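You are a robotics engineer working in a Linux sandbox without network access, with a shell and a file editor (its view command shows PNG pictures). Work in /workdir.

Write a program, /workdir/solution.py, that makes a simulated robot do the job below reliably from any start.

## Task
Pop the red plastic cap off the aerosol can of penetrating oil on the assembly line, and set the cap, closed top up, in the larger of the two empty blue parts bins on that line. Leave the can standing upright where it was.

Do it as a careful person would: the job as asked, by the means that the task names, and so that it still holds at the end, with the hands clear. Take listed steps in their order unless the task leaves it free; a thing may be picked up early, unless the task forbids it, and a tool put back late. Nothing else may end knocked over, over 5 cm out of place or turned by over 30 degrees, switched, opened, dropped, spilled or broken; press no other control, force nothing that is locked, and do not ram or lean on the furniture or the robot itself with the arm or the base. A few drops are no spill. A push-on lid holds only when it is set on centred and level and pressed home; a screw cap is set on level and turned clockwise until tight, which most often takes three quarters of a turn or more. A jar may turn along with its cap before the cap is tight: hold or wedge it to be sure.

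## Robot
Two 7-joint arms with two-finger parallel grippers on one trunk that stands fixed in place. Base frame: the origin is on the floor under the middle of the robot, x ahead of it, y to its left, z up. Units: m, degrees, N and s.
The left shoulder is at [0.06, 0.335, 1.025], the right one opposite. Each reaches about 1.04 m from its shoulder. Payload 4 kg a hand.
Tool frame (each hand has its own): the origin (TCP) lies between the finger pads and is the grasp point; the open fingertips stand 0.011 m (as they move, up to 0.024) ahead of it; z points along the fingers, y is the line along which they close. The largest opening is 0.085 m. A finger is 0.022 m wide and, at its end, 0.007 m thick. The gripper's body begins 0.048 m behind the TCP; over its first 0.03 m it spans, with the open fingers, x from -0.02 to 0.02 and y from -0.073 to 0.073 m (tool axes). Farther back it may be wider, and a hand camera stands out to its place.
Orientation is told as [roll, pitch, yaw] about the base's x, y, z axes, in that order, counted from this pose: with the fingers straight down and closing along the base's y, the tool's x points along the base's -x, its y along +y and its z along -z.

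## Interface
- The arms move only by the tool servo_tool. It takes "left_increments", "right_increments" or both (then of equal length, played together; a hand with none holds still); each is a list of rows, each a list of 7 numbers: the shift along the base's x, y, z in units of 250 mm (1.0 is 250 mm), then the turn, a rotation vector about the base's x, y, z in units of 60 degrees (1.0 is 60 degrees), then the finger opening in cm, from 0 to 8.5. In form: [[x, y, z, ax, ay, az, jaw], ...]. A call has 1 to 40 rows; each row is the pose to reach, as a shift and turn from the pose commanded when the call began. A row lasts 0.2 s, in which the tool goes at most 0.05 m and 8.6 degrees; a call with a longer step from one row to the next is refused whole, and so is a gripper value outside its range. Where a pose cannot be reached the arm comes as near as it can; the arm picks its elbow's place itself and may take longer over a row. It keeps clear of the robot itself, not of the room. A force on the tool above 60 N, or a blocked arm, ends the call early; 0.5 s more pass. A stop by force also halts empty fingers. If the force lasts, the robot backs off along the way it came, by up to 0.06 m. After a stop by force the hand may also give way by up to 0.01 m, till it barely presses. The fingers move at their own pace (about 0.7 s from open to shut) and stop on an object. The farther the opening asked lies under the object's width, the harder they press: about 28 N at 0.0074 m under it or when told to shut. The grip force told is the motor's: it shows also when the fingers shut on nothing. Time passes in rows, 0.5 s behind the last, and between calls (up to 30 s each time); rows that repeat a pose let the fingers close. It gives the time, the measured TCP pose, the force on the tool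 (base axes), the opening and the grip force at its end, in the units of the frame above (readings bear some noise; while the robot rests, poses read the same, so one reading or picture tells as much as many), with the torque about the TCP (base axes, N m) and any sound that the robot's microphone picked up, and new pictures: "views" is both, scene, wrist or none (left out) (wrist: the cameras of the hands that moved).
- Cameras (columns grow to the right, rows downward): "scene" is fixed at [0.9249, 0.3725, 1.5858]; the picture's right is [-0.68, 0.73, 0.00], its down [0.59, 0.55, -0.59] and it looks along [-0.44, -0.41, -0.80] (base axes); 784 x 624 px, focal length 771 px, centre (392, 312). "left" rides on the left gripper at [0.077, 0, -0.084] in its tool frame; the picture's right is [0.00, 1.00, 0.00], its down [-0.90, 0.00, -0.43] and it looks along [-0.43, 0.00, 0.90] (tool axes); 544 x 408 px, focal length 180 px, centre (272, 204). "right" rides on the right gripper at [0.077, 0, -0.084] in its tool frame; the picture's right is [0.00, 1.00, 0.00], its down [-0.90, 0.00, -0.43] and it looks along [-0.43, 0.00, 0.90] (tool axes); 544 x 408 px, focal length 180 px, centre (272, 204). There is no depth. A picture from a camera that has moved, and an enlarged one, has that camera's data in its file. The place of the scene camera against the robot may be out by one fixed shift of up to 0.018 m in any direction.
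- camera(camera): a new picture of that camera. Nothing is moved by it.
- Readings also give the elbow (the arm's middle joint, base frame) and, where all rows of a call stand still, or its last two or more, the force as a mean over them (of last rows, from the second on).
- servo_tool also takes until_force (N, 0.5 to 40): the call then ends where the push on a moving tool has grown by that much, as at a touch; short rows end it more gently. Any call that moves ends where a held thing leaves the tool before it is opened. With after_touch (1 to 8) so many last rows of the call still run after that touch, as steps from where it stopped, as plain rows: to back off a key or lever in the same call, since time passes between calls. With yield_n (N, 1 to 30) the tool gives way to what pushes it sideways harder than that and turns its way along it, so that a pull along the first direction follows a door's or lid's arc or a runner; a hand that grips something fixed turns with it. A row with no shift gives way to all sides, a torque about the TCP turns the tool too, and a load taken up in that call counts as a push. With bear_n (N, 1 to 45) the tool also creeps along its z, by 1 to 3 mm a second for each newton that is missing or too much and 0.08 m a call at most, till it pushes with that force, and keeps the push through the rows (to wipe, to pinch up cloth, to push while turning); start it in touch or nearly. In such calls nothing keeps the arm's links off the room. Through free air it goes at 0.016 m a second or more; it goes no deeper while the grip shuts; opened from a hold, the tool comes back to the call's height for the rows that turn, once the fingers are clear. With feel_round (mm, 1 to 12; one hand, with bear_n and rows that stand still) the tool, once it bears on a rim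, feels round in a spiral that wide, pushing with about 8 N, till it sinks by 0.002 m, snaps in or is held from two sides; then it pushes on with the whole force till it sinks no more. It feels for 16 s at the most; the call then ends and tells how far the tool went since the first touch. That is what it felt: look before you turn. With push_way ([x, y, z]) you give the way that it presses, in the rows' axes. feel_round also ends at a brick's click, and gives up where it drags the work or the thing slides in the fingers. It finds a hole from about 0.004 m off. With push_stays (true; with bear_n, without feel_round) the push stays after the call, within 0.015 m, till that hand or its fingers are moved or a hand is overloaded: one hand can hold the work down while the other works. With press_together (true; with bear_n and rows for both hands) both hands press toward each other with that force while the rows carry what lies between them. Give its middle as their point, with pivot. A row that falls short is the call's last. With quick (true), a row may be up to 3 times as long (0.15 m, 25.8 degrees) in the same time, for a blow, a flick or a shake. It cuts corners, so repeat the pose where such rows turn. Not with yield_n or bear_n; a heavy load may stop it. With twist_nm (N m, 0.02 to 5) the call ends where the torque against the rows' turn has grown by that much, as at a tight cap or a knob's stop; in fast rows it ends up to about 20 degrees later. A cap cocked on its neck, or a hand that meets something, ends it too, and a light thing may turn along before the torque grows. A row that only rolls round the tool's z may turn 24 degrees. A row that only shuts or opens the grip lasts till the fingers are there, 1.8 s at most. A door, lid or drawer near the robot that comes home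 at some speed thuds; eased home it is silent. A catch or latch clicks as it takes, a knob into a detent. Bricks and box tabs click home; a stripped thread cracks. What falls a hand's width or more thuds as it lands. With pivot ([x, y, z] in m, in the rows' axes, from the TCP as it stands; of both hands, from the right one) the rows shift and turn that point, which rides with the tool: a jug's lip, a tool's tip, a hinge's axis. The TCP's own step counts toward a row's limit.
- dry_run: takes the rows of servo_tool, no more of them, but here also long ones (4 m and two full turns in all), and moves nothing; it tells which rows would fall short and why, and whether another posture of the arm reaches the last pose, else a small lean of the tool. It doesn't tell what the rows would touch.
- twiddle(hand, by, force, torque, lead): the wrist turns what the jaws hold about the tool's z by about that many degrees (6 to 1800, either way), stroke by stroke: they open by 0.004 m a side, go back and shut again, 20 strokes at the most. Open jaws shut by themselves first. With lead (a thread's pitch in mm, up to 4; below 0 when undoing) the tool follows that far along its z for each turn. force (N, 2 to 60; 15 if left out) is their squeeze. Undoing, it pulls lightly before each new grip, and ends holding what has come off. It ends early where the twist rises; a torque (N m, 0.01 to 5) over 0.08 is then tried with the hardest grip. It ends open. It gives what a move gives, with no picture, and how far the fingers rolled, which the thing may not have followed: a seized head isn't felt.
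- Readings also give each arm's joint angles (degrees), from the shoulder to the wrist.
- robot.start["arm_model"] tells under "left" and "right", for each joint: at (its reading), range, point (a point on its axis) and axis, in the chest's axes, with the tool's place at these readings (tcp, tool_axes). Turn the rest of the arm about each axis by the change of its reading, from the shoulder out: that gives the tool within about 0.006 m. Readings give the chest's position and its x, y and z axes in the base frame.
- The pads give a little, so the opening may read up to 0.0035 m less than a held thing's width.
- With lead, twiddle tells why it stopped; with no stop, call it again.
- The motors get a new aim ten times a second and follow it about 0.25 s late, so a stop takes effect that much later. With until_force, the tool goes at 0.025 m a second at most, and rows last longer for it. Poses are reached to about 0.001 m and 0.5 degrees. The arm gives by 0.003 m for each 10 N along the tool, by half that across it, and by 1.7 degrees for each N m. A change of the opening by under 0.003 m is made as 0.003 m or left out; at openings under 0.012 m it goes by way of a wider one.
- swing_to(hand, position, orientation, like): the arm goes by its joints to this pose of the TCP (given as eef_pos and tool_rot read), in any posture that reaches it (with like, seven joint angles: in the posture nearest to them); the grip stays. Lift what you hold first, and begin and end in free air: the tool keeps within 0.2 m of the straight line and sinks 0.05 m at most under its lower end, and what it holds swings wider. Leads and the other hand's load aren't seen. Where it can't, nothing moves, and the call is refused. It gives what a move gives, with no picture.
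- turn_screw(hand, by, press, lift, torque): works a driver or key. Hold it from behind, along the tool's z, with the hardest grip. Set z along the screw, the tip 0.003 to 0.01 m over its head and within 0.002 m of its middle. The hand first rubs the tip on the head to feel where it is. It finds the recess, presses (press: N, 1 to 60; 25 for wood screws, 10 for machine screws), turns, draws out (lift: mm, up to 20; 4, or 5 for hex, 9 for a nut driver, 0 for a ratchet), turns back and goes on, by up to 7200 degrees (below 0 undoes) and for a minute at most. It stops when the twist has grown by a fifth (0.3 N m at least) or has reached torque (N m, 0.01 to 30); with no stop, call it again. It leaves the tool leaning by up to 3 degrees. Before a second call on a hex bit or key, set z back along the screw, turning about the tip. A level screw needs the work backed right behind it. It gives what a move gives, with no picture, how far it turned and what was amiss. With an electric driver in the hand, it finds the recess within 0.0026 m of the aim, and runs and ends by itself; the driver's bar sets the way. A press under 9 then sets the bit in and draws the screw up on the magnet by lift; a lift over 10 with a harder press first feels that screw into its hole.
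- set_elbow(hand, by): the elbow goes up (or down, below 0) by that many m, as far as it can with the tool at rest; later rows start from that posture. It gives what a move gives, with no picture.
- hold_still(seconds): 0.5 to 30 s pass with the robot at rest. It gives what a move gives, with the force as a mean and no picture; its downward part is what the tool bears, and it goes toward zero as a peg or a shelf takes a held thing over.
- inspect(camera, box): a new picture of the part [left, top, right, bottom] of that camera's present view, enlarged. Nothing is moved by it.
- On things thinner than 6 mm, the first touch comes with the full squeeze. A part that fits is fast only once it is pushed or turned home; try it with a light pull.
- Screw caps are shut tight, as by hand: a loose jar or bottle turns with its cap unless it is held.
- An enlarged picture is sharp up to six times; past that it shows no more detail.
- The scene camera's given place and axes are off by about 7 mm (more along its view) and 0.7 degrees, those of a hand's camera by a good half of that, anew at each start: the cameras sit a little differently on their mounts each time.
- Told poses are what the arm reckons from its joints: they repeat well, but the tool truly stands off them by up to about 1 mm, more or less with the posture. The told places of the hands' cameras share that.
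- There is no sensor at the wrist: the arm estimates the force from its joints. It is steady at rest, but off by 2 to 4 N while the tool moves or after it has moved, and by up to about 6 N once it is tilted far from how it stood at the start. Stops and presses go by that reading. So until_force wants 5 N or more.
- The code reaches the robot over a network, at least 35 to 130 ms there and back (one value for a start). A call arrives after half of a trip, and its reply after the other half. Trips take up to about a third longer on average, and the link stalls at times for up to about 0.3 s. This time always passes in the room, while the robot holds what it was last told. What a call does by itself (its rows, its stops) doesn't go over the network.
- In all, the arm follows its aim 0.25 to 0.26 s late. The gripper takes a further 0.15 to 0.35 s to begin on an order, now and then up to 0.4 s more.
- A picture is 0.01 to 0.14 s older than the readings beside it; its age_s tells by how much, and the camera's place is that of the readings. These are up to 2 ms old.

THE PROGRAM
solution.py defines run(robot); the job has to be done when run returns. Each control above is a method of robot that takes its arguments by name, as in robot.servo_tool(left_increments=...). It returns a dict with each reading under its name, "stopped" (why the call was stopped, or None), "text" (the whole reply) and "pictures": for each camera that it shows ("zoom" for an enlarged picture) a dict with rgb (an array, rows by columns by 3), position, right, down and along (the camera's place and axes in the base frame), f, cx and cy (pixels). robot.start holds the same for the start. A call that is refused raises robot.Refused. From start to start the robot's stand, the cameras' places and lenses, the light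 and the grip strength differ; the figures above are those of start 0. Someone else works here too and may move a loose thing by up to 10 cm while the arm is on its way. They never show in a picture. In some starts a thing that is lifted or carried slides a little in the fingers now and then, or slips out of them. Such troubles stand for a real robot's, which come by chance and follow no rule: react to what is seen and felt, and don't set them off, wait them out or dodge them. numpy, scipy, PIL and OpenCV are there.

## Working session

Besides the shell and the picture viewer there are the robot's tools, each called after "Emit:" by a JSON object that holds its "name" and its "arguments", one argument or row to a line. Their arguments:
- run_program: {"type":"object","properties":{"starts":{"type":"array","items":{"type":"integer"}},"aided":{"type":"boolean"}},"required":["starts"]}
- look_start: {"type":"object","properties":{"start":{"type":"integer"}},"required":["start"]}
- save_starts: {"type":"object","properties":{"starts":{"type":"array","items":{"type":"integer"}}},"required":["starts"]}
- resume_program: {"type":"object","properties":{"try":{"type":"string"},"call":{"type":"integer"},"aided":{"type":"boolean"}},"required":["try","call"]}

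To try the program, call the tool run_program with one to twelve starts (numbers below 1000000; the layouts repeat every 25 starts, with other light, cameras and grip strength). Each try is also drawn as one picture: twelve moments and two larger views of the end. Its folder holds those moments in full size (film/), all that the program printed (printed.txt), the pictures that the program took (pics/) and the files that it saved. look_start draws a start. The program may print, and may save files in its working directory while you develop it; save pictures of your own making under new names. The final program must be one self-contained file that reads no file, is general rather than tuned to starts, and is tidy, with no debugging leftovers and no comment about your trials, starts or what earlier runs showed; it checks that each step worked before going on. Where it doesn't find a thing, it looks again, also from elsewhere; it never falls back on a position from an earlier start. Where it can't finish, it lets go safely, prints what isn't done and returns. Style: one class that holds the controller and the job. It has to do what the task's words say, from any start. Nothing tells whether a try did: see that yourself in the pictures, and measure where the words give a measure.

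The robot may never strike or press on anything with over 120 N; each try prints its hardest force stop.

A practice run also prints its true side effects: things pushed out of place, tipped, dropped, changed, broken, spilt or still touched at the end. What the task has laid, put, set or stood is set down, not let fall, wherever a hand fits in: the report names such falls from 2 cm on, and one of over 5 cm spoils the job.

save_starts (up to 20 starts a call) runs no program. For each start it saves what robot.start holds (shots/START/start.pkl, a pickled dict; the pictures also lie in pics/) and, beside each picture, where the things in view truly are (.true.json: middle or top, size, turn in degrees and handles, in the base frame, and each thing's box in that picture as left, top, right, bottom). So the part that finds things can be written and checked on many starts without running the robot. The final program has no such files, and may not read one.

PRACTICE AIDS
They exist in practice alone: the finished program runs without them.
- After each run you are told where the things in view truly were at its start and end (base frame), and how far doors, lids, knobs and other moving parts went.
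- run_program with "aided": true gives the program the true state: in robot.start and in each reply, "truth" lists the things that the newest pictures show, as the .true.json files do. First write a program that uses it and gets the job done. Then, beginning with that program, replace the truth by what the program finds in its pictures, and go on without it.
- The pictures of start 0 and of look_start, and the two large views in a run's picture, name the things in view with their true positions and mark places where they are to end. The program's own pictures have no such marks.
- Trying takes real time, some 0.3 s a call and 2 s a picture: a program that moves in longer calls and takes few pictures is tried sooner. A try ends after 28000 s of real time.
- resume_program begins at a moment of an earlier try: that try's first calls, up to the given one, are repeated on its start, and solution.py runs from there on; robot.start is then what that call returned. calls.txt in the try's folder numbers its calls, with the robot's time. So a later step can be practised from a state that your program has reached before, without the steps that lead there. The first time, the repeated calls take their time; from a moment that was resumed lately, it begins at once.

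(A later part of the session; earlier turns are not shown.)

```bash
cd /workdir; wc -l dev/main.py; sed -n 1,330p dev/main.py
```

```text
971 dev/main.py
"""Pop the red cap off the oil can and set it, closed top up, in the larger empty blue bin.

The right hand holds the can down on the line.  The left hand pulls and rocks the cap off and
sets it in the bin.  The cap is then looked at, and picked up again if it is not as it should be.

Lengths are in metres and angles in degrees.  A hand's pose is (tcp, axes), with the tool's
x, y and z as the columns of axes.  A cap's pose is (centre, top), where top points from its open
end to its closed one.  A bin is [x, y, yaw, length, width, height].
"""
import itertools
from collections import namedtuple

import cv2
import numpy as np
from scipy.ndimage import map_coordinates
from scipy.optimize import least_squares
from scipy.spatial.transform import Rotation

HANDS = ('left', 'right')
UP = np.array([0.0, 0.0, 1.0])
TOOL_DOWN = np.diag([-1.0, 1.0, -1.0])
OPEN = 0.085
ELBOW_UP = [10, 15, 0, 100, 0, 20, 0]

RADIUS = 0.033          # of the can and of its cap
CAP_HEIGHT = 0.046
CAP_PROFILE = ((0.0322, -0.023), (0.0323, 0.0173), (0.0302, 0.023))     # radius, height
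CAP_SEAT = 0.153        # from the can's foot to the middle of the seated cap
CAN_HEIGHT = 0.162      # to the top of the nozzle
CAP_GRIP = 0.015        # the TCP's height over the middle of a standing cap
CROSSING = 0.25         # the TCP's height over the line where it passes over the can
CAN_PRESS = 0.008       # how far the right hand is told below the can's place, to press it on the line
BIN_LIP = 0.01
BIN_TAPER = 0.021       # how far a bin's foot lies inside its rim
BIN_FLOOR = 0.003

# Places in front of the robot to look from: TCP and heading of each hand.
LOOKOUTS = (
    {'left': ((0.64, 0.28, 1.08), 0), 'right': ((0.64, -0.20, 1.08), 15)},
    {'left': ((0.68, 0.14, 1.18), -20), 'right': ((0.64, -0.26, 1.18), -15)},
    {'left': ((0.68, 0.36, 1.18), 20), 'right': ((0.66, -0.08, 1.18), 25)},
)

# A grip on the cap: the hand's pose, the width gripped, the opening before, the cap's pose in the tool frame.
Grip = namedtuple('Grip', 'cost tcp axes width opening offset top')


# ---------------------------------------------------------------- shapes

def unit(vector):
    return vector / np.linalg.norm(vector)


def level(heading):
    return np.array([np.cos(np.radians(heading)), np.sin(np.radians(heading)), 0.0])


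def aim(heading, pitch, roll=0.0):
    """Tool axes for fingers that point to a heading and dip by pitch; camera on top at roll 0."""
    angles = np.stack([heading, pitch - 90, 180 - roll], -1)
    return Rotation.from_euler('ZYZ', angles, degrees=True).as_matrix() @ TOOL_DOWN


def way_out(axes):
    """The direction, back and upward, in which open fingers leave what stands between them."""
    return unit(axes[2, 0] * axes[:, 0] - axes[:, 2])


def round_body(centre, axis, profile):
    """Points on the circles (radius, height) of a body of revolution."""
    across = unit(np.cross(axis, [0.3, 0.5, 0.81]))
    angle = np.linspace(0, 2 * np.pi, 40, endpoint=False)[:, None]
    ring = np.cos(angle) * across + np.sin(angle) * np.cross(axis, across)
    return np.vstack([centre + radius * ring + height * axis for radius, height in profile])


def cap_depth(top):
    """How far the lowest point of the cap lies under its centre."""
    return RADIUS * np.hypot(top[0], top[1]) + CAP_HEIGHT / 2 * abs(top[2])


def bin_body(box, table, per_side=2):
    """Points on the rim and the walls of a bin."""
    x, y, yaw, length, width, height = box
    run, side = np.linspace(-1, 1, per_side), np.ones(per_side)
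    rings = [(0, height), (0, height - BIN_LIP)]
    rings += zip(np.linspace(BIN_LIP, BIN_TAPER, 4), np.linspace(height, 0, 4))
    points = []
    for inset, z in rings:
        a, b = length / 2 - inset, width / 2 - inset
        u = np.r_[run * (a - 0.005), run * (a - 0.005), side * a, -side * a]
        v = np.r_[side * b, -side * b, run * (b - 0.005), run * (b - 0.005)]
        points.append([x, y, table + z] + np.outer(u, level(yaw)) + np.outer(v, level(yaw + 90)))
    return np.vstack(points)


def hand_boxes(opening):
    """Lower and upper corners of boxes that cover the hand, in the tool frame."""
    half, tip = opening / 2, 0.024 - 0.013 * (opening / OPEN) ** 2
    boxes = [((-0.020, -half - 0.031, -0.092), (0.020, half + 0.031, -0.037)),      # knuckles
             ((-0.038, -0.042, -0.130), (0.038, 0.042, -0.092)),                    # body
             ((-0.047, -0.047, -0.340), (0.047, 0.047, -0.130)),                    # wrist
             ((-0.054, -0.021, -0.122), (0.000, 0.021, -0.082)),                    # box under it
             ((0.000, -0.018, -0.115), (0.094, 0.018, -0.076)),                     # camera
             ((0.000, -0.048, -0.170), (0.082, 0.048, -0.130))]                     # module on top
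    for x, thick, back, front in ((0.011, 0.008, tip - 0.038, tip), (0.014, 0.02, -0.037, tip - 0.02)):
        boxes += [((-x, half, back), (x, half + thick, front)),
                  ((-x, -half - thick, back), (x, -half, front))]
    return np.array(boxes).transpose(1, 0, 2)


# ---------------------------------------------------------------- pictures

def project(picture, points):
    offset = points - picture['position']
    scale = picture['f'] / np.maximum(offset @ picture['along'], 0.01)
    return np.stack([picture['cx'] + scale * (offset @ picture['right']),
                     picture['cy'] + scale * (offset @ picture['down'])], -1)


def sight(picture, pixel):
    """The line of sight through a pixel, scaled to a depth of one."""
    return picture['along'] + (picture['right'] * (pixel[0] - picture['cx'])
                               + picture['down'] * (pixel[1] - picture['cy'])) / picture['f']


def at_height(picture, pixel, z):
    line = sight(picture, pixel)
    return picture['position'] + line * (z - picture['position'][2]) / min(line[2], -1e-3)


def sample(image, pixels):
    return map_coordinates(image, [pixels[..., 1] - 0.5, pixels[..., 0] - 0.5], order=1, mode='nearest')


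def convex(pixels):
    return pixels[cv2.convexHull(pixels.astype(np.float32), returnPoints=False).ravel()]


def outside(hull, pixels):
    """How far each pixel lies outside a convex polygon (negative: inside)."""
    sides = np.roll(hull, -1, 0) - hull
    normals = sides[:, ::-1] * [1, -1] / np.maximum(np.linalg.norm(sides, axis=1), 1e-9)[:, None]
    return (pixels @ normals.T - (hull * normals).sum(1)).max(1)


def patches(picture, colour, ignore=None):
    """The red or blue patches of a picture, each with the part of its outline that is its own.

    Outline that borders on the dark gripper, on the picture's edge or on the body whose points
    are given as ignore is left out, since the thing may go on behind these.
    """
    rgb = cv2.resize(cv2.GaussianBlur(picture['rgb'].astype(np.float32), (0, 0), 0.6), None, fx=2, fy=2)
    r, g, b = rgb.transpose(2, 0, 1)
    red = (r - np.maximum(g, b) > 0.22 * r + 8) & (g - b < 0.25 * (r - g) + 6)
    hidden = (rgb.max(2) < 100) & (np.ptp(rgb, axis=2) < 22) & ~red
    if colour == 'red':
        # Nought for grey and for the bins' blue, both of which the glossy cap mirrors.
        strength = r - 1.8 * g + 0.8 * b
        mask = (strength > 0.08 * rgb.max(2) + 14) & (cv2.dilate(red.astype(np.uint8), np.ones((61, 61))) > 0)
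    else:
        strength = b - r
        mask = (strength > 0.2 * b + 10) & (g > r + 0.2 * strength) & (b > g)
        hidden |= red
    mask = (mask & (strength > 0.45 * cv2.dilate(strength, np.ones((7, 7))))).astype(np.uint8)
    hidden = hidden.astype(np.uint8)
    hidden[:2] = hidden[-2:] = hidden[:, :2] = hidden[:, -2:] = 1
    if ignore is not None:
        cover = (2 * convex(project(picture, ignore))).astype(np.int32)
        cv2.fillConvexPoly(mask, cover, 0)
        cv2.fillConvexPoly(hidden, cover, 1)
    hidden = cv2.dilate(hidden, np.ones((9, 9)))
    mask = cv2.morphologyEx(mask, cv2.MORPH_OPEN, cv2.getStructuringElement(cv2.MORPH_ELLIPSE, (7, 7)))
    found = []
    for contour in cv2.findContours(mask, cv2.RETR_EXTERNAL, cv2.CHAIN_APPROX_NONE)[0]:
        area, contour = cv2.contourArea(contour) / 4, contour[:, 0]
        if area < 100:
            continue
        pixels = (contour + 0.5) / 2
        own = (outside(convex(pixels), pixels) > -1.2) & (hidden[contour[:, 1], contour[:, 0]] == 0)
        if own.sum() >= 30:
            inside = cv2.fillPoly(np.zeros_like(mask), [contour], 1)
            found.append({'picture': picture, 'area': area, 'middle': pixels.mean(0), 'whole': own.mean(),
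                          'filled': mask[inside > 0].mean(), 'outline': pixels[own][::max(1, own.sum() // 80)]})
    return sorted(found, key=lambda patch: -patch['area'])


def fit(patch, shape, guess, spread, inner=1.0):
    """The parameters with which shape's outline best matches the patch, and the misfit left.

    The misfit is the mean distance between the outlines as a share of the patch's size.  Where
    the patch falls short of the shape, the distance counts inner times.
    """
    guess, spread = np.array(guess, float), np.array(spread, float)

    def gaps(parameters):
        gap = outside(convex(project(patch['picture'], shape(parameters))), patch['outline']) + 0.2
        return np.maximum(gap, inner * gap)

    best = guess
    for tolerance in (5.0, 0.7):
        best = least_squares(lambda p: np.r_[gaps(p), (p - guess) / spread], best,
                             x_scale=spread, loss='soft_l1', f_scale=tolerance, max_nfev=25).x
    return best, np.abs(gaps(best)).mean() / np.sqrt(patch['area'])


def locate_cap(patch, top=UP):
    """The centre of a cap with a known axis that would make this patch, and the misfit."""
    picture = patch['picture']
    line = sight(picture, patch['middle'])
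    depth = picture['f'] * np.sqrt(3.4 * RADIUS ** 2 * np.linalg.norm(line) / patch['area'])
    return fit(patch, lambda centre: round_body(centre, top, CAP_PROFILE),
               picture['position'] + depth * line, [0.1] * 3)


def resting_cap(patch, floor):
    """The misfit and pose of the cap, standing or lying on a floor, that best makes this patch.

    Of a lying cap the rounded edge tells the closed end.  A standing one is taken to be upright.
    """
    guess = np.r_[at_height(patch['picture'], patch['middle'], floor + 0.03)[:2], 0]
    fits = []
    for heading in (None, *range(0, 360, 45)):
        def pose(p, heading=heading):
            top = UP if heading is None else level(heading + p[2])
            return np.r_[p[:2], floor + cap_depth(top)], top
        best, misfit = fit(patch, lambda p: round_body(*pose(p), CAP_PROFILE), guess, [0.1, 0.1, 40], inner=0.3)
        fits.append((misfit, *pose(best)))
    return min(fits, key=lambda item: item[0])


def open_upward(picture, centre):
    """Whether a standing cap shows a dark hollow inside a bright rim."""
    r, g, _ = picture['rgb'].astype(float).transpose(2, 0, 1)
    rings = [round_body(centre, UP, [(radius, CAP_HEIGHT / 2)]) for radius in np.arange(0, 0.033, 0.0004)]
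    seen = sample(np.where(r > 1.3 * g, r, 0), project(picture, np.array(rings)))
    return np.median(seen[:-15]) < 0.82 * np.median(seen[-15:].max(0))


def mount_error(pictures, tcp, axes):
    """How far a hand camera sits from its told place (tool frame), from the edges of the open pads."""
    brightness = np.mean([np.log(picture['rgb'].mean(2) + 20) for picture in pictures], 0)
    brightness = cv2.GaussianBlur(brightness, (0, 0), 0.6)
    # Edges of one pad in mm: from, to, and a step to the brighter side.
    edges = np.array([[(-10, 42.5, -20), (-10, 42.5, 7.6), (0, -0.8, 0)],
                      [(-8, 42.5, 9.6), (9, 42.5, 9.6), (0, -0.8, 0)],
                      [(12, 43.5, -26), (12, 43.5, 5.6), (0, 0.7, 0)],
                      [(12, 44.5, -28), (12, 48.5, -28), (0, 0, 0.6)]]) / 1000
    edges = np.vstack([edges, edges * [1, -1, 1]])
    along = np.linspace(edges[:, 0], edges[:, 1], 6)
    probes = tcp + np.array([along + edges[:, 2], along - edges[:, 2]]).reshape(2, -1, 3) @ axes.T
    best = np.zeros(3)
    for span, count in ((0.02, 33), (0.004, 17), (0.0006, 7)):
        shifts = best + list(itertools.product(np.linspace(-span, span, count), repeat=3))
        seen = sample(brightness, project(pictures[-1], probes - (shifts @ axes.T)[:, None, None]))
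        contrast = np.tanh((seen[:, 0] - seen[:, 1]) / 0.5).mean(1)
        best = shifts[contrast.argmax()]
    return best if contrast.max() > 0.4 else np.zeros(3)


class CapJob:
    """The controller of both arms, and the job."""

    def __init__(self, robot):
        self.robot = robot
        self.now = dict(robot.start)
        self.jaw = dict.fromkeys(HANDS, OPEN)
        self.mount = {hand: np.zeros(3) for hand in HANDS}
        self.pad_pictures = {hand: [] for hand in HANDS}
        self.shoulder = {}
        for hand in HANDS:
            model = robot.start['arm_model'][hand]
            joints = np.array(model['point'])
            self.shoulder[hand] = np.r_[joints[0, :2], joints[1, 2]] + robot.start['chest position']
        self.upper_arm, self.forearm = np.linalg.norm(np.diff(joints[1::2], axis=0), axis=1)
        self.arm_span = self.upper_arm + self.forearm - 0.005
        self.hand_length = np.linalg.norm(model['tcp'] - joints[5])
        self.can = None         # the middle of the can's foot; its z is the height of the line
        self.bins = []          # the larger one first
        self.overview = []      # the blue patches seen from the lookouts
        self.held = None        # the cap's pose in the left tool frame, while it is off the can
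        self.drawn = 0.0        # how far the can has been slid toward the robot
        self.label = 0.0        # how much of the can's foot looked red before it was gripped
        self.missed = []        # tool axes of the grips on the loose cap that failed
        self.barrier = np.inf   # the x at which the left fingertips have met something
        self.todo = {'cap': 'the cap is still on the can'}

    # ------------------------------------------------------------ moving

    def pose(self, hand):
        turn = Rotation.from_euler('xyz', self.now[hand + '_tool_rot'], degrees=True)
        return np.array(self.now[hand + '_eef_pos']), turn.as_matrix() @ TOOL_DOWN

    def play(self, paths, **options):
        """Play rows of (shift, rotation vector), counted from the commanded pose."""
        rows = {hand + '_increments': [np.r_[shift / 0.25, turn / 60, self.jaw[hand] * 100].tolist()
                                       for shift, turn in path] for hand, path in paths.items()}
        reply = self.robot.servo_tool(**rows, **options)
        self.now.update(reply)
        return reply

    def move(self, goals, step=0.03, **options):
        """Go straight to the given poses, by at most step a row."""
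        ways = {}
        for hand, (tcp, axes) in goals.items():
            tcp_now, axes_now = self.pose(hand)
            ways[hand] = tcp - tcp_now, Rotation.from_matrix(axes @ axes_now.T).as_rotvec(degrees=True)
        count = max(max(np.linalg.norm(shift) / step, np.linalg.norm(turn) / 7) for shift, turn in ways.values())
        shares = np.linspace(0, 1, min(int(count) + 1, 40) + 1)[1:]
        return self.play({hand: [(shift * share, turn * share) for share in shares]
                          for hand, (shift, turn) in ways.items()}, **options)

    def go(self, goals, step=0.03):
        """Move through free air, as near to the given poses as the arms reach."""
        reply = self.move({hand: (self.pulled_in(hand, *goal), goal[1]) for hand, goal in goals.items()}, step)
        if reply['stopped'] and 'left the tool' not in reply['stopped']:
            raise RuntimeError('a move was stopped: ' + reply['stopped'])

    def feel_to(self, tcp, axes):
        """Move the left hand slowly, stopping at a touch; returns how far short of tcp it ends."""
        for _ in range(3):
            before = self.pose('left')[0]
            reply = self.move({'left': (tcp, axes)}, 0.005, until_force=7)
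            if 'force' not in str(reply['stopped']) or np.linalg.norm(self.pose('left')[0] - before) < 0.003:
                break
        return np.linalg.norm(self.pose('left')[0] - tcp)

    def shift(self, hand, by, rows=3):
        return self.play({hand: [(by * (row + 1) / rows, np.zeros(3)) for row in range(rows)]})
```

```bash
cd /workdir; sed -n 330,680p dev/main.py
```

```text
    def swing(self, hand, tcp, axes):
        orientation = Rotation.from_matrix(axes @ TOOL_DOWN).as_euler('xyz', degrees=True)
        self.now.update(self.robot.swing_to(hand=hand, position=tcp.tolist(),
                                            orientation=orientation.tolist(), like=ELBOW_UP))

    def set_jaw(self, hand, opening):
        self.jaw[hand] = opening
        self.play({hand: [(np.zeros(3), np.zeros(3))] * 4})

    def grips(self, hand, width=None):
        """Whether the shut fingers hold something (of this width)."""
        opening = self.now[hand + '_gripper_width']
        return self.jaw[hand] == 0 and opening > 0.03 and (width is None or abs(opening - width) < 0.006)

    def lower(self, tcp, axes):
        """Take the held cap down to tcp, and a little past it, until it bears; returns the height left."""
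        if self.pose('left')[0][2] < tcp[2] + 0.02 or self.feel_to(tcp + 0.012 * UP, axes) < 0.008:
            for _ in range(3):
                before = self.pose('left')[0][2]
                if self.grips('left'):
                    self.move({'left': (tcp - 0.012 * UP, axes)}, 0.003, until_force=5)
                if not tcp[2] + 0.003 < self.pose('left')[0][2] < before - 0.0015:
                    break
        return self.pose('left')[0][2] - tcp[2]

    def to_lookout(self, lookout, hands=HANDS):
        self.go({hand: (np.array(lookout[hand][0]), aim(lookout[hand][1], 45)) for hand in hands})

    def rise(self):
        """Take the left hand up to where it passes over the can and the bins."""
        tcp, axes = self.pose('left')
        if tcp[2] < self.can[2] + CROSSING - 0.03:
            self.go({'left': (np.r_[tcp[:2], self.can[2] + CROSSING], axes)}, 0.02)

    def cross_to(self, tcp, axes):
        """Take the left hand up, and across to the place above a pose."""
        self.rise()
        tcp_now, axes_now = self.pose('left')
        above = np.r_[tcp[:2], max(self.can[2] + CROSSING, tcp[2])]
        if axes_now[2, 0] < 0.1 or axes[2, 0] < 0.1:
            # A wrist that is rolled far turns by way of its middle position.
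            self.go({'left': ((tcp_now + above) / 2 + 0.02 * UP, aim(self.heading('left', above), 45))})
        self.go({'left': (above, axes)})

    # ------------------------------------------------------------ reach and room

    def heading(self, hand, point):
        offset = point - self.shoulder[hand]
        return np.degrees(np.arctan2(offset[1], offset[0]))

    def wrist(self, hand, tcp, axes):
        """The wrist's place, counted from the shoulder."""
        return tcp - self.hand_length * axes[:, 2] - self.shoulder[hand]

    def reaches(self, hand, tcp, axes):
        """Whether the arm gets there, and the left one without swinging out toward the machine."""
        wrist = self.wrist(hand, tcp, axes)
        span = np.linalg.norm(wrist)
        if span > self.arm_span or hand == 'right':
            return span <= self.arm_span
        # The arm keeps its elbow up, in the plane of the shoulder, the wrist and the fingers.
        along = (self.upper_arm ** 2 - self.forearm ** 2 + span ** 2) / (2 * span)
        bend = axes[:, 2] - (axes[:, 2] @ wrist) * wrist / span ** 2
        outward = unit(np.r_[-bend[:2], abs(bend[2]) + 0.1])
        elbow = along * wrist / span + np.sqrt(self.upper_arm ** 2 - along ** 2) * outward
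        return max(wrist[1], elbow[1]) < 0.18

    def pulled_in(self, hand, tcp, axes):
        """The TCP, drawn level toward the shoulder if it lies out of reach."""
        wrist = self.wrist(hand, tcp, axes)
        excess = np.hypot(*wrist[:2]) - np.sqrt(max(self.arm_span ** 2 - wrist[2] ** 2, 0))
        return tcp - max(excess, 0) * unit(wrist * [1, 1, 0])

    def obstacles(self, with_can=True):
        bodies = [bin_body(box, self.can[2], 30) for box in self.bins]
        if with_can:
            bodies.append(round_body(self.can, UP, [(RADIUS, z) for z in np.linspace(0.02, CAN_HEIGHT, 9)]))
        return np.vstack(bodies)

    def clearance(self, tcp, axes, opening, obstacles):
        """The least gap between the hand and the line's top or the obstacles (negative: overlap)."""
        low, high = hand_boxes(opening)
        local = ((obstacles - tcp) @ axes)[:, None]
        lowest = tcp[2] + np.minimum(low * axes[2], high * axes[2]).sum(1).min()
        return min(np.maximum(low - local, local - high).max(2).min(), lowest - self.can[2])

    # ------------------------------------------------------------ seeing

    def corrected(self, hand, picture):
        picture = {key: np.asarray(picture[key])
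                   for key in ('rgb', 'position', 'right', 'down', 'along', 'f', 'cx', 'cy')}
        picture['position'] = picture['position'] + self.pose(hand)[1] @ self.mount[hand]
        return picture

    def look(self, hand):
        """A picture from a hand camera; the first ones also tell how the camera sits."""
        picture = self.corrected(hand, self.robot.camera(camera=hand)['pictures'][hand])
        if len(self.pad_pictures[hand]) < 3 and self.now[hand + '_gripper_width'] > OPEN - 0.0005:
            self.pad_pictures[hand].append(picture)
            tcp, axes = self.pose(hand)
            error = mount_error(self.pad_pictures[hand], tcp, axes)
            self.mount[hand] += error
            picture['position'] = picture['position'] + axes @ error
        return picture

    def seated_cap(self, hands):
        """The centre of the cap on the can as these cameras see it, or None."""
        seen = []
        for hand in hands:
            picture = self.look(hand)
            for patch in patches(picture, 'red')[:6]:
                centre, misfit = locate_cap(patch)
                if self.can is None:
                    expected = np.linalg.norm(centre - self.shoulder['left']) < 1.15 and 0.7 < centre[2] < 1.25
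                else:
                    offset = centre - self.can - CAP_SEAT * UP
                    expected = np.linalg.norm(offset) < 0.25 and abs(offset[2]) < 0.025
                if expected and misfit < 0.02 and patch['whole'] > 0.4:
                    seen.append((patch['area'] * patch['whole'], centre))
                    break
        if not seen or np.ptp([centre for _, centre in seen], axis=0).max() > 0.03:
            return None
        return np.average([centre for _, centre in seen], 0, [weight for weight, _ in seen])

    def track_can(self, hands):
        """Update the can's place; returns how far it is from where it was thought, or None."""
        centre = self.seated_cap(hands)
        if centre is None:
            return None
        foot = centre - CAP_SEAT * UP
        moved = 0.0 if self.can is None else np.linalg.norm((foot - self.can)[:2])
        self.can = foot
        return moved

    def find_bins(self):
        """Measure the empty blue bins that stand on the line near the can."""
        table, self.bins = self.can[2], []
        for patch in sorted(self.overview, key=lambda patch: -patch['area'] * patch['whole']):
            middle = at_height(patch['picture'], patch['middle'], table + 0.04)
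            if np.linalg.norm(middle - self.can) > 0.8 or patch['filled'] < 0.9 or patch['whole'] < 0.4:
                continue
            box, misfit = fit(patch, lambda box: bin_body(box, table),
                              [*middle[:2], 0, 0.15, 0.2, 0.07], [0.1, 0.1, 60, 0.1, 0.1, 0.01])
            shaped = misfit < 0.025 and 0.08 < min(box[3:5]) and max(box[3:5]) < 0.45 and 0.03 < box[5] < 0.14
            if shaped and all(np.linalg.norm(box[:2] - known[:2]) > 0.11 for known in self.bins):
                self.bins.append(box)
        self.bins.sort(key=lambda box: -box[3] * box[4])

    def track_bin(self, picture):
        """Update the larger bin's place; returns how far it has moved, or None if it is not seen."""
        box, table = self.bins[0], self.can[2]
        for patch in patches(picture, 'blue')[:3]:
            middle = at_height(picture, patch['middle'], table + 0.04)[:2]
            distances = [np.linalg.norm(middle - known[:2]) for known in self.bins]
            if np.argmin(distances) or distances[0] > 0.25:
                continue
            for guess in (box[:3], np.r_[middle, box[2]]):
                place, misfit = fit(patch, lambda p: bin_body(np.r_[p, box[3:]], table), guess, [0.02, 0.02, 15])
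                if misfit < 0.02:
                    self.bins[0] = np.r_[place, box[3:]]
                    return np.linalg.norm(place[:2] - box[:2])
        return None

    def track_held_cap(self, picture):
        """Update where the cap sits in the left fingers, in case it has slid."""
        tcp, axes = self.pose('left')
        offset, top = self.held
        for patch in patches(picture, 'red')[:1]:
            centre, misfit = locate_cap(patch, axes @ top)
            if misfit < 0.015 and np.linalg.norm(centre - tcp - axes @ offset) < 0.03:
                self.held = (centre - tcp) @ axes, top

    def can_foot(self):
        """The outline of the can's lower part, where its label is red."""
        return round_body(self.can, UP, [(RADIUS + 0.006, -0.004), (RADIUS + 0.006, 0.062)])

    def label_share(self):
        """How much of the place of the can's foot looks red to the right camera."""
        picture = self.look('right')
        foot = convex(project(picture, self.can_foot()))
        red = sum(patch['area'] for patch in patches(picture, 'red') if outside(foot, patch['middle'][None])[0] < 0)
        return red / cv2.contourArea(foot.astype(np.float32))

    def spot_cap(self, picture):
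        """The misfit and pose of the cap, wherever it rests in this picture; or None."""
        fits = []
        for patch in patches(picture, 'red', self.can_foot())[:4]:
            centre, misfit = locate_cap(patch)
            if misfit < 0.05 and np.linalg.norm(centre - self.can - CAP_SEAT * UP) < 0.035:
                return 0.0, centre, UP
            middle = at_height(picture, patch['middle'], self.can[2] + 0.03)
            if np.linalg.norm(middle - self.can) < 0.9 and patch['whole'] > 0.3:
                fits.append(resting_cap(patch, self.can[2] + BIN_FLOOR * self.in_bin(middle)))
                if fits[-1][0] > 0.015:
                    on_rim = resting_cap(patch, self.can[2] + self.bins[0][5])
                    if on_rim[2][2] and self.in_bin(on_rim[1], 0.015) and not self.in_bin(on_rim[1], -0.025):
                        fits.append(on_rim)
        return min((item for item in fits if item[0] < 0.04), key=lambda item: item[0], default=None)

    def search_cap(self):
        """Where the cap is, as seen from where the left hand stands or else from the lookouts."""
        seen = self.spot_cap(self.look('left'))
        for lookout in LOOKOUTS:
            if seen is None:
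                self.cross_to(np.array(lookout['left'][0]), aim(lookout['left'][1], 45))
                self.to_lookout(lookout, ['right'])
                seen = self.spot_cap(self.look('left')) or self.spot_cap(self.look('right'))
        if seen is None:
            raise RuntimeError('the cap is not to be seen on the line')
        return seen[1]

    def enlarged_cap(self, picture, centre):
        """The misfit and pose of the cap from an enlarged view, with its ends told apart; or None."""
        pixels = project(picture, round_body(centre, UP, [(0.045, -0.035), (0.045, 0.035)]))
        box = np.clip([pixels.min(0) - 5, pixels.max(0) + 5], 0, picture['rgb'].shape[1::-1]).astype(int)
        zoom = self.corrected('left', self.robot.inspect(camera='left', box=box.ravel().tolist())['pictures']['zoom'])
        seen = self.spot_cap(zoom)
        if seen is not None and seen[2][2] > 0 and open_upward(zoom, seen[1]):
            return seen[0], seen[1], -UP
        return seen

    def find_cap(self):
        """The pose of the cap once it lies still, from the clearest of a few views from above."""
        centre, views = self.search_cap(), []
        for aside in (0, -0.07, 0.07, 0, -0.04, 0.04):
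            if self.on_can(centre):
                return centre, UP
            tcp = centre - 0.06 * level(self.heading('left', centre))
            tcp[1:] = min(tcp[1] + aside, self.shoulder['left'][1] + 0.15), self.can[2] + CROSSING
            self.cross_to(tcp, aim(self.heading('left', tcp), 50))
            picture = self.look('left')
            self.track_bin(picture)
            seen = self.spot_cap(picture)
            if seen is None or np.linalg.norm(seen[1] - centre) > 0.025:
                centre, views = self.search_cap(), []
                continue
            views += filter(None, [self.enlarged_cap(picture, seen[1])])
            if views:
                misfit, centre, top = min(views, key=lambda view: view[0])
                if misfit < (0.012 if top[2] else 0.005) or len(views) == 3:
                    return centre, top
        raise RuntimeError('the cap cannot be seen well enough to pick it up')

    def cap_error(self, centre, top):
        """How far a resting cap with a known axis lies from centre, as the left camera sees it now."""
        fits = [fit(patch, lambda p: round_body(centre + [*p, 0], top, CAP_PROFILE), [0, 0], [0.05, 0.05], inner=0.3)
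                for patch in patches(self.look('left'), 'red', self.can_foot())[:2]]
        errors = [np.r_[error, 0] for error, misfit in fits if misfit < 0.04]
        return min(errors, key=np.linalg.norm, default=np.zeros(3))

    def on_can(self, centre):
        return centre[2] > self.can[2] + CAP_SEAT - 0.04

    def in_bin(self, centre, margin=0.0):
        """Whether a point lies within the larger bin's outline, widened by margin."""
        x, y, yaw, length, width, _ = self.bins[0]
        offset = centre - [x, y, 0]
        return max(abs(offset @ level(yaw)) - length / 2, abs(offset @ level(yaw + 90)) - width / 2) < margin

    # ------------------------------------------------------------ planning

    def plan_can_grip(self):
        """A nearly level grip on the can's lower part, from the side away from the left hand."""
        obstacles, options = self.obstacles(with_can=False), []
        for turn, pitch, height in itertools.product((12, 6, 18, 0, 24, -8), (15, 10, 20), (0.05, 0.06, 0.07)):
            tcp, axes = self.can + height * UP, aim(self.heading('right', self.can) + turn, pitch)
            if self.reaches('right', tcp, axes):
                room = min(self.clearance(tcp - back * axes[:, 2], axes, OPEN, obstacles) for back in (0, 0.06, 0.12))
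                options.append((min(room, 0.012), tcp, axes))
        if not options or max(option[0] for option in options) < 0.002:
            raise RuntimeError('the right hand cannot get at the can')
        return max(options, key=lambda option: option[0])[1:]

    def plan_cap_grip(self):
        """The steepest grip on the seated cap with which it can be lifted and set in the bin."""
        tcp = self.can + (CAP_SEAT + CAP_GRIP) * UP
        goal = np.r_[self.bins[0][:2], self.can[2] + CAP_HEIGHT / 2 + CAP_GRIP]
        goal -= 0.003 * level(self.heading('left', goal))
        for pitch in np.arange(56, 14, -0.5):
            axes = aim(self.heading('left', tcp), pitch)
            if self.reaches('left', tcp + 0.055 * UP, axes) and (
                    pitch <= 40 or self.reaches('left', goal, aim(self.heading('left', goal), pitch))):
                return tcp, axes
        raise RuntimeError('the left hand cannot get at the cap')

    def plan_bin_poses(self, offset, top):
        """The hand poses that stand a cap held like this in the bin, the roomiest first."""
        x, y, yaw, length, width, _ = self.bins[0]
        middle = np.array([x, y, self.can[2] + BIN_FLOOR])
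        heading, obstacles, options = self.heading('left', middle), self.obstacles(), []
        pitch = np.degrees(np.arctan2(-top[2], top[0]))
        for turn, tilt, ahead in itertools.product((0, -10, 10), (0, -3, 3, -6, 6), np.arange(-0.02, 0.021, 0.002)):
            axes, move = aim(heading + turn, pitch + tilt), ahead * level(heading)
            tcp = middle + move + cap_depth(axes @ top) * UP - axes @ offset
            spare = min(length / 2 - abs(move @ level(yaw)), width / 2 - abs(move @ level(yaw + 90)))
            if spare > BIN_TAPER + RADIUS and self.reaches('left', tcp, axes):
                room = self.clearance(tcp, axes, OPEN, obstacles)
                score = min(room, 0.01) - 0.001 * abs(tilt) - 0.0001 * abs(turn) - 0.1 * abs(ahead)
                if room > -0.004:
                    options.append((score, tcp, axes))
        return [option[1:] for option in sorted(options, key=lambda option: -option[0])]

    def work_spot(self):
        """The roomiest place on the line between the can and the bins."""
        obstacles = self.obstacles()
        feet = [bin_body(box, self.can[2])[-8:] for box in self.bins]
        spots = np.vstack([np.linspace(self.can, foot[foot[:, 0].argsort()[:2]].mean(0), 40) for foot in feet])
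        spots -= [0.025, 0, 0]
        spots = spots[[not self.in_bin(spot) for spot in spots]]
        room = np.linalg.norm(spots[:, None, :2] - obstacles[:, :2], axis=2).min(1)
        return spots[(np.minimum(room, 0.1) - 0.2 * np.linalg.norm(spots - self.shoulder['left'], axis=1)).argmax()]

    def hand_turns(self, point, roll_step):
        """A spread of left-hand orientations at a point, and a measure of each one's awkwardness."""
        turn, pitch, roll = np.array(list(itertools.product(
            range(-32, 49, 8), range(15, 61, 5), range(-160, 161, roll_step)))).T
        within_wrist = np.abs(roll - 1.5 * turn) <= 165
        axes = aim(self.heading('left', point) + turn, pitch, roll)
        return (0.1 * np.abs(turn) + 0.05 * np.abs(roll))[within_wrist], axes[within_wrist]

    def plan_grips(self, centre, top):
        """The ways to grip a loose cap, the easiest first."""
        obstacles, grips = self.obstacles(), []
        obstacles = obstacles[np.linalg.norm(obstacles - centre, axis=1) < 0.3]
        heights = (0.012, 0.02) if abs(top[2]) > 0.5 else (0,)
        for awkward, axes in zip(*self.hand_turns(centre, 5)):
            local = top @ axes
            if abs(local[1]) < 0.05:
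                # Across the cap's wall: with the middle of the pads, or more and more with their tips.
                local, ways = unit(local * [1, 0, 1]), ((0, 0.066), (0.012, 0.066), (0.022, 0.065), (0.032, 0.06))
            elif abs(local[1]) > 0.995:
                # From end to end, at the rim.
                local, ways = np.sign(local) * [0, 1, 0], ((0.026, CAP_HEIGHT), (0.04, CAP_HEIGHT))
            else:
                continue
            inward = unit(axes[:, 2] - (axes[:, 2] @ top) * top)
            for (short, width), high, play in itertools.product(ways, heights, (0.019, 0.011)):
                tcp = centre + high * UP - short * inward
                if not self.reaches('left', tcp, axes):
                    continue
                room = min(self.clearance(tcp + back * way_out(axes), axes, width + play, obstacles)
                           for back in (0, 0.03, 0.07))
                if room > -0.003:
                    cost = awkward + 15000 * short ** 2 + 500 * (high - play) + 2000 * max(0.008 - room, 0)
                    cost += 15 * sum(np.trace(axes.T @ missed) > 2.85 for missed in self.missed)
                    cost += 200 * (tcp[0] + 0.011 * axes[0, 2] > self.barrier)
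                    grips.append(Grip(cost, tcp, axes, width, width + play, (centre - tcp) @ axes, local))
        return sorted(grips, key=lambda grip: grip.cost)[:300]

    def plan_regrip(self, grips):
```

```bash
cd /workdir; sed -n 680,1000p dev/main.py; cat dev/trace.py; cat dev/drop4.py
```

```text
    def plan_regrip(self, grips):
        """A grip, and the hand's pose at the work spot, that leave the cap upright; or None.

        Failing that, they leave it on its side with its closed end toward the robot, from where
        the next grip can stand it up.
        """
        spot, obstacles = self.work_spot(), self.obstacles()
        turns = [(cost, axes) for cost, axes in zip(*self.hand_turns(spot, 20))
                 if self.reaches('left', spot + 0.04 * UP, axes)
                 and self.clearance(spot + 0.045 * UP, axes, OPEN, obstacles) > 0]
        if not grips or not turns:
            return None
        tops = np.einsum('tij,gj->gti', [axes for _, axes in turns], [grip.top for grip in grips])
        tilt = np.degrees(np.arccos(np.clip(tops[..., 2], -1, 1)))
        lying = 100 + 1.5 * np.abs(tilt - 85) + 30 * tops @ level(self.heading('left', spot))
        costs = np.where(tilt <= 32, tilt, np.where((60 < tilt) & (tilt < 108), lying, 300))
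        costs += np.add.outer([grip.cost for grip in grips], [cost for cost, _ in turns])
        for index in costs.argsort(axis=None)[:4000]:
            grip, axes = grips[index // len(turns)], turns[index % len(turns)][1]
            tcp = spot + cap_depth(axes @ grip.top) * UP - axes @ grip.offset
            if self.reaches('left', tcp, axes) and self.clearance(tcp, axes, grip.width + 0.012, obstacles) > 0.003:
                return grip, (tcp, axes)
        return None

    # ------------------------------------------------------------ the job

    def survey(self):
        """Unfold both arms toward the line, and find the can and the two bins."""
        for hand in HANDS:
            tcp, heading = LOOKOUTS[0][hand]
            self.swing(hand, np.array(tcp), aim(heading, 45))
        for lookout in LOOKOUTS:
            if lookout is not LOOKOUTS[0]:
                self.to_lookout(lookout)
            self.track_can(HANDS)
            self.overview += [patch for hand in HANDS for patch in patches(self.look(hand), 'blue')[:5]]
            if self.can is not None:
                self.find_bins()
            if len(self.bins) >= 2:
                return
        raise RuntimeError('the can was not found' if self.can is None else 'the two empty bins were not found')

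    def hold_can(self):
        """Grip the can with the right hand and press it lightly on the line."""
        for attempt in range(6):
            (tcp, axes), (cap_tcp, cap_axes) = self.plan_can_grip(), self.plan_cap_grip()
            grip_height = tcp[2] - self.can[2]
            self.go({'right': (tcp - 0.14 * axes[:, 2], axes), 'left': (cap_tcp - 0.14 * cap_axes[:, 2], cap_axes)})
            moved = self.track_can(HANDS)
            if moved is None:
                self.to_lookout(LOOKOUTS[attempt % len(LOOKOUTS)])
                self.track_can(HANDS)
            if moved is None or moved > 0.02:
                continue
            self.label = self.label_share()
            for back, watchers in ((0.07, HANDS), (0, ['left'])):
                self.go({'right': (self.can + grip_height * UP - back * axes[:, 2], axes)}, 0.015)
                moved = self.track_can(watchers)
                if moved is None or moved > 0.008:
                    break
            else:
                self.set_jaw('right', 0)
                if self.grips('right', 2 * RADIUS):
                    self.shift('right', -CAN_PRESS * UP)
                    return
                self.set_jaw('right', OPEN)
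            self.go({'right': (self.pose('right')[0] - 0.1 * axes[:, 2], axes)}, 0.02)
        raise RuntimeError('the can could not be gripped')

    def rest_can(self):
        """Lower the held can until it bears on the line; the stop also ends any pressure on it."""
        tcp, axes = self.pose('right')
        self.move({'right': (tcp - 0.012 * UP, axes)}, 0.002, until_force=5)

    def slide_can(self, nearer):
        """Slide the held can over the line's top toward the robot."""
        by = -nearer * level(0)
        self.rest_can()
        self.shift('right', by, rows=8)
        self.can, self.drawn = self.can + by, self.drawn + nearer

    def grip_seated_cap(self):
        """Shut the left fingers on the cap, correcting the aim on the way; returns whether they hold it."""
        for back in (0.06, 0, 0):
            tcp, axes = self.plan_cap_grip()
            if back or np.linalg.norm(tcp - self.pose('left')[0]) > 0.002:
                self.go({'left': (tcp - back * axes[:, 2], axes)}, 0.015)
                self.track_can(['left'])
        self.set_jaw('left', 0)
        return self.grips('left', 2 * RADIUS)

    def work_cap_loose(self):
        """Pull on the cap and rock it, a little more each time; returns whether it gave."""
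        tcp, axes = self.pose('left')
        lever = (CAP_GRIP + CAP_HEIGHT / 2) * UP
        forward = unit(axes[:, 2] * [1, 1, 0])
        reply = self.shift('left', 0.012 * UP, rows=8)
        for angle in (1, -1, 2, -2, 3, -3, 4, -4, None):
            if 'pop' in str(reply.get('heard')) or self.pose('left')[0][2] > tcp[2] + 0.01:
                return True
            if angle is None or reply['stopped']:
                return False
            turns = [-forward * angle * share for share in (0.5, 1, 1, 0.5, 0, 0)]
            reply = self.play({'left': [(Rotation.from_rotvec(turn, degrees=True).apply(lever) - lever, turn)
                                        for turn in turns]})

    def pop_cap(self):
        """Get the cap off the held can and lift it straight up over the nozzle."""
        for nearer in (0, 0.05, 0.04, 0):
            if nearer:
                # Stretched far out, the left arm pulls only weakly.
                self.slide_can(nearer)
                self.shift('right', -CAN_PRESS * UP)
            gripped = self.grip_seated_cap()
            self.find_bins()    # again, with the height of the line now known from close by
            tcp, axes = self.pose('left')
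            if gripped and self.work_cap_loose():
                self.move({'left': (tcp + 0.055 * UP, axes)}, 0.012)
                if self.pose('left')[0][2] > tcp[2] + 0.04 or not self.grips('left'):
                    self.held = -CAP_GRIP * axes[2], axes[2]
                    self.todo['cap'] = 'the cap is off the can but not set in the bin'
                    return
            self.move({'left': (tcp, axes)}, 0.004)
            self.set_jaw('left', OPEN)
            self.go({'left': (tcp - 0.12 * axes[:, 2], axes)}, 0.02)
        raise RuntimeError('the cap did not come off')

    def release_can(self):
        """See that the can stands in its place, let go of it and draw the right hand away."""
        if abs(self.drawn) > 0.001:
            self.slide_can(-self.drawn)
        self.rest_can()
        self.set_jaw('right', OPEN)
        tcp, axes = self.pose('right')
        self.go({'right': (tcp - 0.14 * axes[:, 2], axes)}, 0.02)
        if self.label_share() < 0.5 * self.label:
            self.todo['can'] = 'the can does not seem to stand where it was'
        self.to_lookout(LOOKOUTS[0], ['right'])

    def release_cap(self, opening=OPEN):
        """Open the left fingers and draw them away from the cap."""
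        self.set_jaw('left', opening)
        self.held = None
        tcp, axes = self.pose('left')
        self.go({'left': (tcp + 0.07 * way_out(axes), axes)}, 0.012)
        self.jaw['left'] = OPEN

    def carry_to_bin(self):
        """Carry the held cap over the bin and set it down; returns whether it was set down."""
        for _ in range(8):
            if not self.grips('left'):
                break
            picture = self.look('left')
            self.track_held_cap(picture)
            seen = self.track_bin(picture) is not None
            goals = self.plan_bin_poses(*self.held)
            if not goals:
                break
            (tcp, axes), (tcp_now, axes_now) = goals[0], self.pose('left')
            over_rim = tcp + (self.bins[0][5] + 0.023) * UP
            way = (self.pulled_in('left', over_rim, axes) - tcp_now) * [1, 1, 0]
            if np.linalg.norm(way) > 0.15 and tcp_now[2] > over_rim[2] + 0.03:
                # Keep the height until the hand is past the can, and carry low from there on.
                past = tcp_now + max((self.can - tcp_now) @ unit(way) + 0.075, 0.01) * unit(way)
                self.go({'left': (past, axes_now)}, 0.025)
                self.go({'left': (np.r_[past[:2], over_rim[2]] + 0.05 * unit(way), axes)}, 0.025)
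            elif np.linalg.norm(way) > 0.025 or not seen:
                self.go({'left': (over_rim + (0 if seen else 0.06) * UP, axes)}, 0.02)
            else:
                self.go({'left': (over_rim - 0.03 * UP, axes)}, 0.015)
                if self.grips('left') and self.lower(tcp, axes) < 0.012 and self.grips('left'):
                    self.release_cap()
                    return True
                self.go({'left': (over_rim, axes)}, 0.015)
        return False

    def set_aside(self, tcp, axes, width):
        """Set the held cap down at the work spot, with the hand in the given pose."""
        if self.grips('left'):
            self.cross_to(tcp, axes)
        if self.grips('left'):
            self.go({'left': (tcp + 0.06 * UP, axes)}, 0.02)
        if self.grips('left'):
            self.lower(tcp, axes)
        self.release_cap(width + 0.012)

    def deliver(self):
        """Put the held cap in the bin or, failing that, on the line; returns whether it is in the bin."""
        if self.carry_to_bin():
            return True
        if self.grips('left'):
            plan = self.plan_regrip([Grip(0, *self.pose('left'), 2 * RADIUS, OPEN, *self.held)])
            if plan is None:
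                raise RuntimeError('there is no room to set the cap down')
            self.set_aside(*plan[1], 2 * RADIUS)
        self.held = None
        self.set_jaw('left', OPEN)
        return False

    def pick_up(self, grip):
        """Grip a loose cap and lift it; returns whether the fingers hold it as planned."""
        tcp, axes = grip.tcp, grip.axes
        before = tcp + 0.06 * way_out(axes)
        self.jaw['left'] = grip.opening
        self.cross_to(before, axes)
        blocked = self.feel_to(before, axes) > 0.008
        if not blocked:
            error = self.cap_error(tcp + axes @ grip.offset, axes @ grip.top)
            if np.linalg.norm(error) > 0.015:
                self.release_cap(grip.opening)
                return False
            blocked = self.feel_to(tcp + error, axes) > 0.006
        if blocked:
            self.barrier = self.pose('left')[0][0] + 0.011 * axes[0, 2] - 0.001
        else:
            self.set_jaw('left', 0)
        if not self.grips('left', grip.width):
            self.missed.append(axes)
            self.release_cap(grip.opening)
            return False
        self.held, self.missed, self.barrier = (grip.offset, grip.top), [], np.inf
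        self.go({'left': (before, axes)}, 0.012)
        self.rise()
        return True

    def recover(self, centre, top):
        """Bring a loose cap one step nearer to its place; returns whether it was set in the bin."""
        grips = self.plan_grips(centre, top)
        if top[2] > 0:
            easy = [grip for grip in grips[:12] if grip.cost < grips[0].cost + 10]
            ways = [len(self.plan_bin_poses(grip.offset, grip.top)) for grip in easy]
            if any(ways):
                return self.pick_up(easy[np.argmax(ways)]) and self.deliver()
        plan = self.plan_regrip(grips)
        if plan is None:
            raise RuntimeError('the left hand cannot get at the cap where it lies')
        grip, pose = plan
        if self.pick_up(grip):
            self.set_aside(*pose, grip.width)
        return False

    def do_job(self):
        self.survey()
        centre, top, placed = self.can + CAP_SEAT * UP, UP, False
        for _ in range(12):
            if self.on_can(centre):
                self.hold_can()
                self.pop_cap()
                placed = self.deliver()
                self.release_can()
            else:
                placed = self.recover(centre, top)
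            centre, top = self.find_cap()
            standing = top[2] > 0 and self.in_bin(centre, -RADIUS) and centre[2] < self.can[2] + CAP_HEIGHT
            if placed and standing:
                del self.todo['cap']
                return
            self.todo['cap'] = ('the cap is still on the can' if self.on_can(centre) else
                                'the cap stands in the bin, but it fell there' if standing else
                                'the cap is off the can but not set in the bin')
        raise RuntimeError('the tries are used up')

    def let_go(self):
        """Put down whatever the hands hold and take them clear."""
        if self.grips('left') and self.held is not None:
            tcp, axes = self.pose('left')
            floor = self.can[2] + cap_depth(axes @ self.held[1]) - (axes @ self.held[0])[2]
            self.lower(np.r_[tcp[:2], floor], axes)
        if self.jaw['left'] < OPEN:
            self.release_cap()
        if self.jaw['right'] < OPEN:
            self.release_can()
        if self.can is not None:
            self.rise()

    def run(self):
        try:
            self.do_job()
        except (RuntimeError, self.robot.Refused) as trouble:
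            self.todo['why'] = str(trouble)
            try:
                self.let_go()
            except (RuntimeError, self.robot.Refused) as further:
                self.todo['hands'] = f'the hands could not be taken clear: {further}'
        if self.todo:
            print('Not done: ' + '; '.join(self.todo.values()) + '.')
        else:
            print('Done: the cap stands closed top up in the larger bin, and the can where it was.')


def run(robot):
    CapJob(robot).run()


# ---- development tracing
import builtins, pickle, time
def log(*a):
    with open('log.txt','a') as f: builtins.print(*a,file=f)
def _fmt(x):
    if isinstance(x,dict): return '{..}' if 'rgb' in x or 'picture' in x else {k:_fmt(v) for k,v in x.items()}
    if isinstance(x,np.ndarray): return 'R(p%.0f h%.0f x%.2f y%.2f)'%(np.degrees(np.arcsin(-x[2,2])),np.degrees(np.arctan2(x[1,2],x[0,2])),x[2,0],x[2,1]) if x.shape==(3,3) else x.round(4).tolist() if x.size<8 else 'arr'
    if isinstance(x,(list,tuple)): return [_fmt(v) for v in x] if len(x)<8 and not (x and isinstance(x[0],Grip) and isinstance(x,list)) else 'list%d'%len(x)
    if isinstance(x,(float,np.floating)): return round(float(x),4)
    return x
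def _truth(job):
    T=getattr(job,'T',{})
    return [(k[:3],T[k]['centre'],T[k]['tilt'],T[k]['yaw']) for k in ('lid','penetrating oil can','parts bin0.24') if k in T]
def _note(job,r):
    job.T=getattr(job,'T',{})
    for t in r.get('truth') or []: job.T[t['name']+str(t['size'][1] if 'bin' in t['name'] else '')]=t
def _wrap(name):
    f=getattr(CapJob,name)
    def g(self,*a,**k):
        t=time.process_time();out=f(self,*a,**k)
        if name=='play':
            _note(self,out);h=list(a[0])[0]
            log('   play t=%.1f'%out['clock'],h,len(a[0][h]),out[h+'_eef_pos'],_fmt(self.pose(h)[1]),'F',out[h+'_force'],'w',out[h+'_gripper_width'],'q7',out[h+'_joint angles'][6],out.get('heard') or '',(out['stopped'] or '')[:70],_truth(self)[:2])
        else: log(name,_fmt(a),'->',_fmt(out),'(%.1fs)'%(time.process_time()-t),*((_fmt(self.can),) if name=='track_can' else (_fmt(self.bins),) if 'bin' in name and 'plan' not in name else (_fmt(self.held),) if 'held' in name else ()))
        return out
    setattr(CapJob,name,g)
for _n in 'play track_can find_bins track_bin track_held_cap label_share spot_cap find_cap enlarged_cap feel_to plan_can_grip plan_grips plan_regrip plan_bin_poses cap_error lower work_cap_loose pick_up recover deliver'.split(): _wrap(_n)
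class Spy:
    def __init__(s,robot): s._r=robot;s.n=0
    def __getattr__(s,k): return getattr(s._r,k)
    def _keep(s,r,cam,tag):
        _note(s.job,r);s.n+=1
        p=r['pictures'][tag]
        pickle.dump(dict(pic=s.job.corrected(cam,p),T=s.job.T,can=s.job.can,bins=s.job.bins,pose=s.job.pose(cam)),open('%03d_%s.pkl'%(s.n,tag),'wb'));log('   pic',s.n,tag)
        return r
    def camera(s,camera): return s._keep(s._r.camera(camera=camera),camera,camera)
    def inspect(s,camera,box): return s._keep(s._r.inspect(camera=camera,box=box),camera,'zoom')
def run(robot):
    spy=Spy(robot);job=spy.job=globals().get('Job',CapJob)(spy);job.run();log('END',_truth(job),_fmt(job.mount))

class Job(CapJob):
    dropped=False
    def carry_to_bin(self):
        if self.dropped: return super().carry_to_bin()
        self.dropped=True
        rng=np.random.default_rng(int(np.asarray(self.robot.start['pictures']['scene']['rgb']).sum())+SEED)
        tcp,axes=self.pose('left');goal,ax=self.plan_bin_poses(*self.held)[0]
        u=rng.uniform(0.0,1.0);low=goal[2]+self.bins[0][5]+0.023
        for k in (0.23,0.38,1):
            v=min(k,u);p=tcp+(goal-tcp)*[v,v,0];p[2]=np.interp(v,[0.23,0.38],[tcp[2],low])
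            self.go({'left':(p,axes if v<=0.23 else ax)},0.025)
            if u<k: break
        if self.grips('left'):
            log('DROP',u);self.set_jaw('left',OPEN)
        return False
SEED=0
```

```bash
cd /workdir; cp dev/main.py solution.py; cp dev/main.py dev/main_v3.py; python -m pyflakes solution.py 2>&1 | head; awk 'length>120' solution.py | wc -l
```

```text
python3.13: No module named pyflakes
0
```

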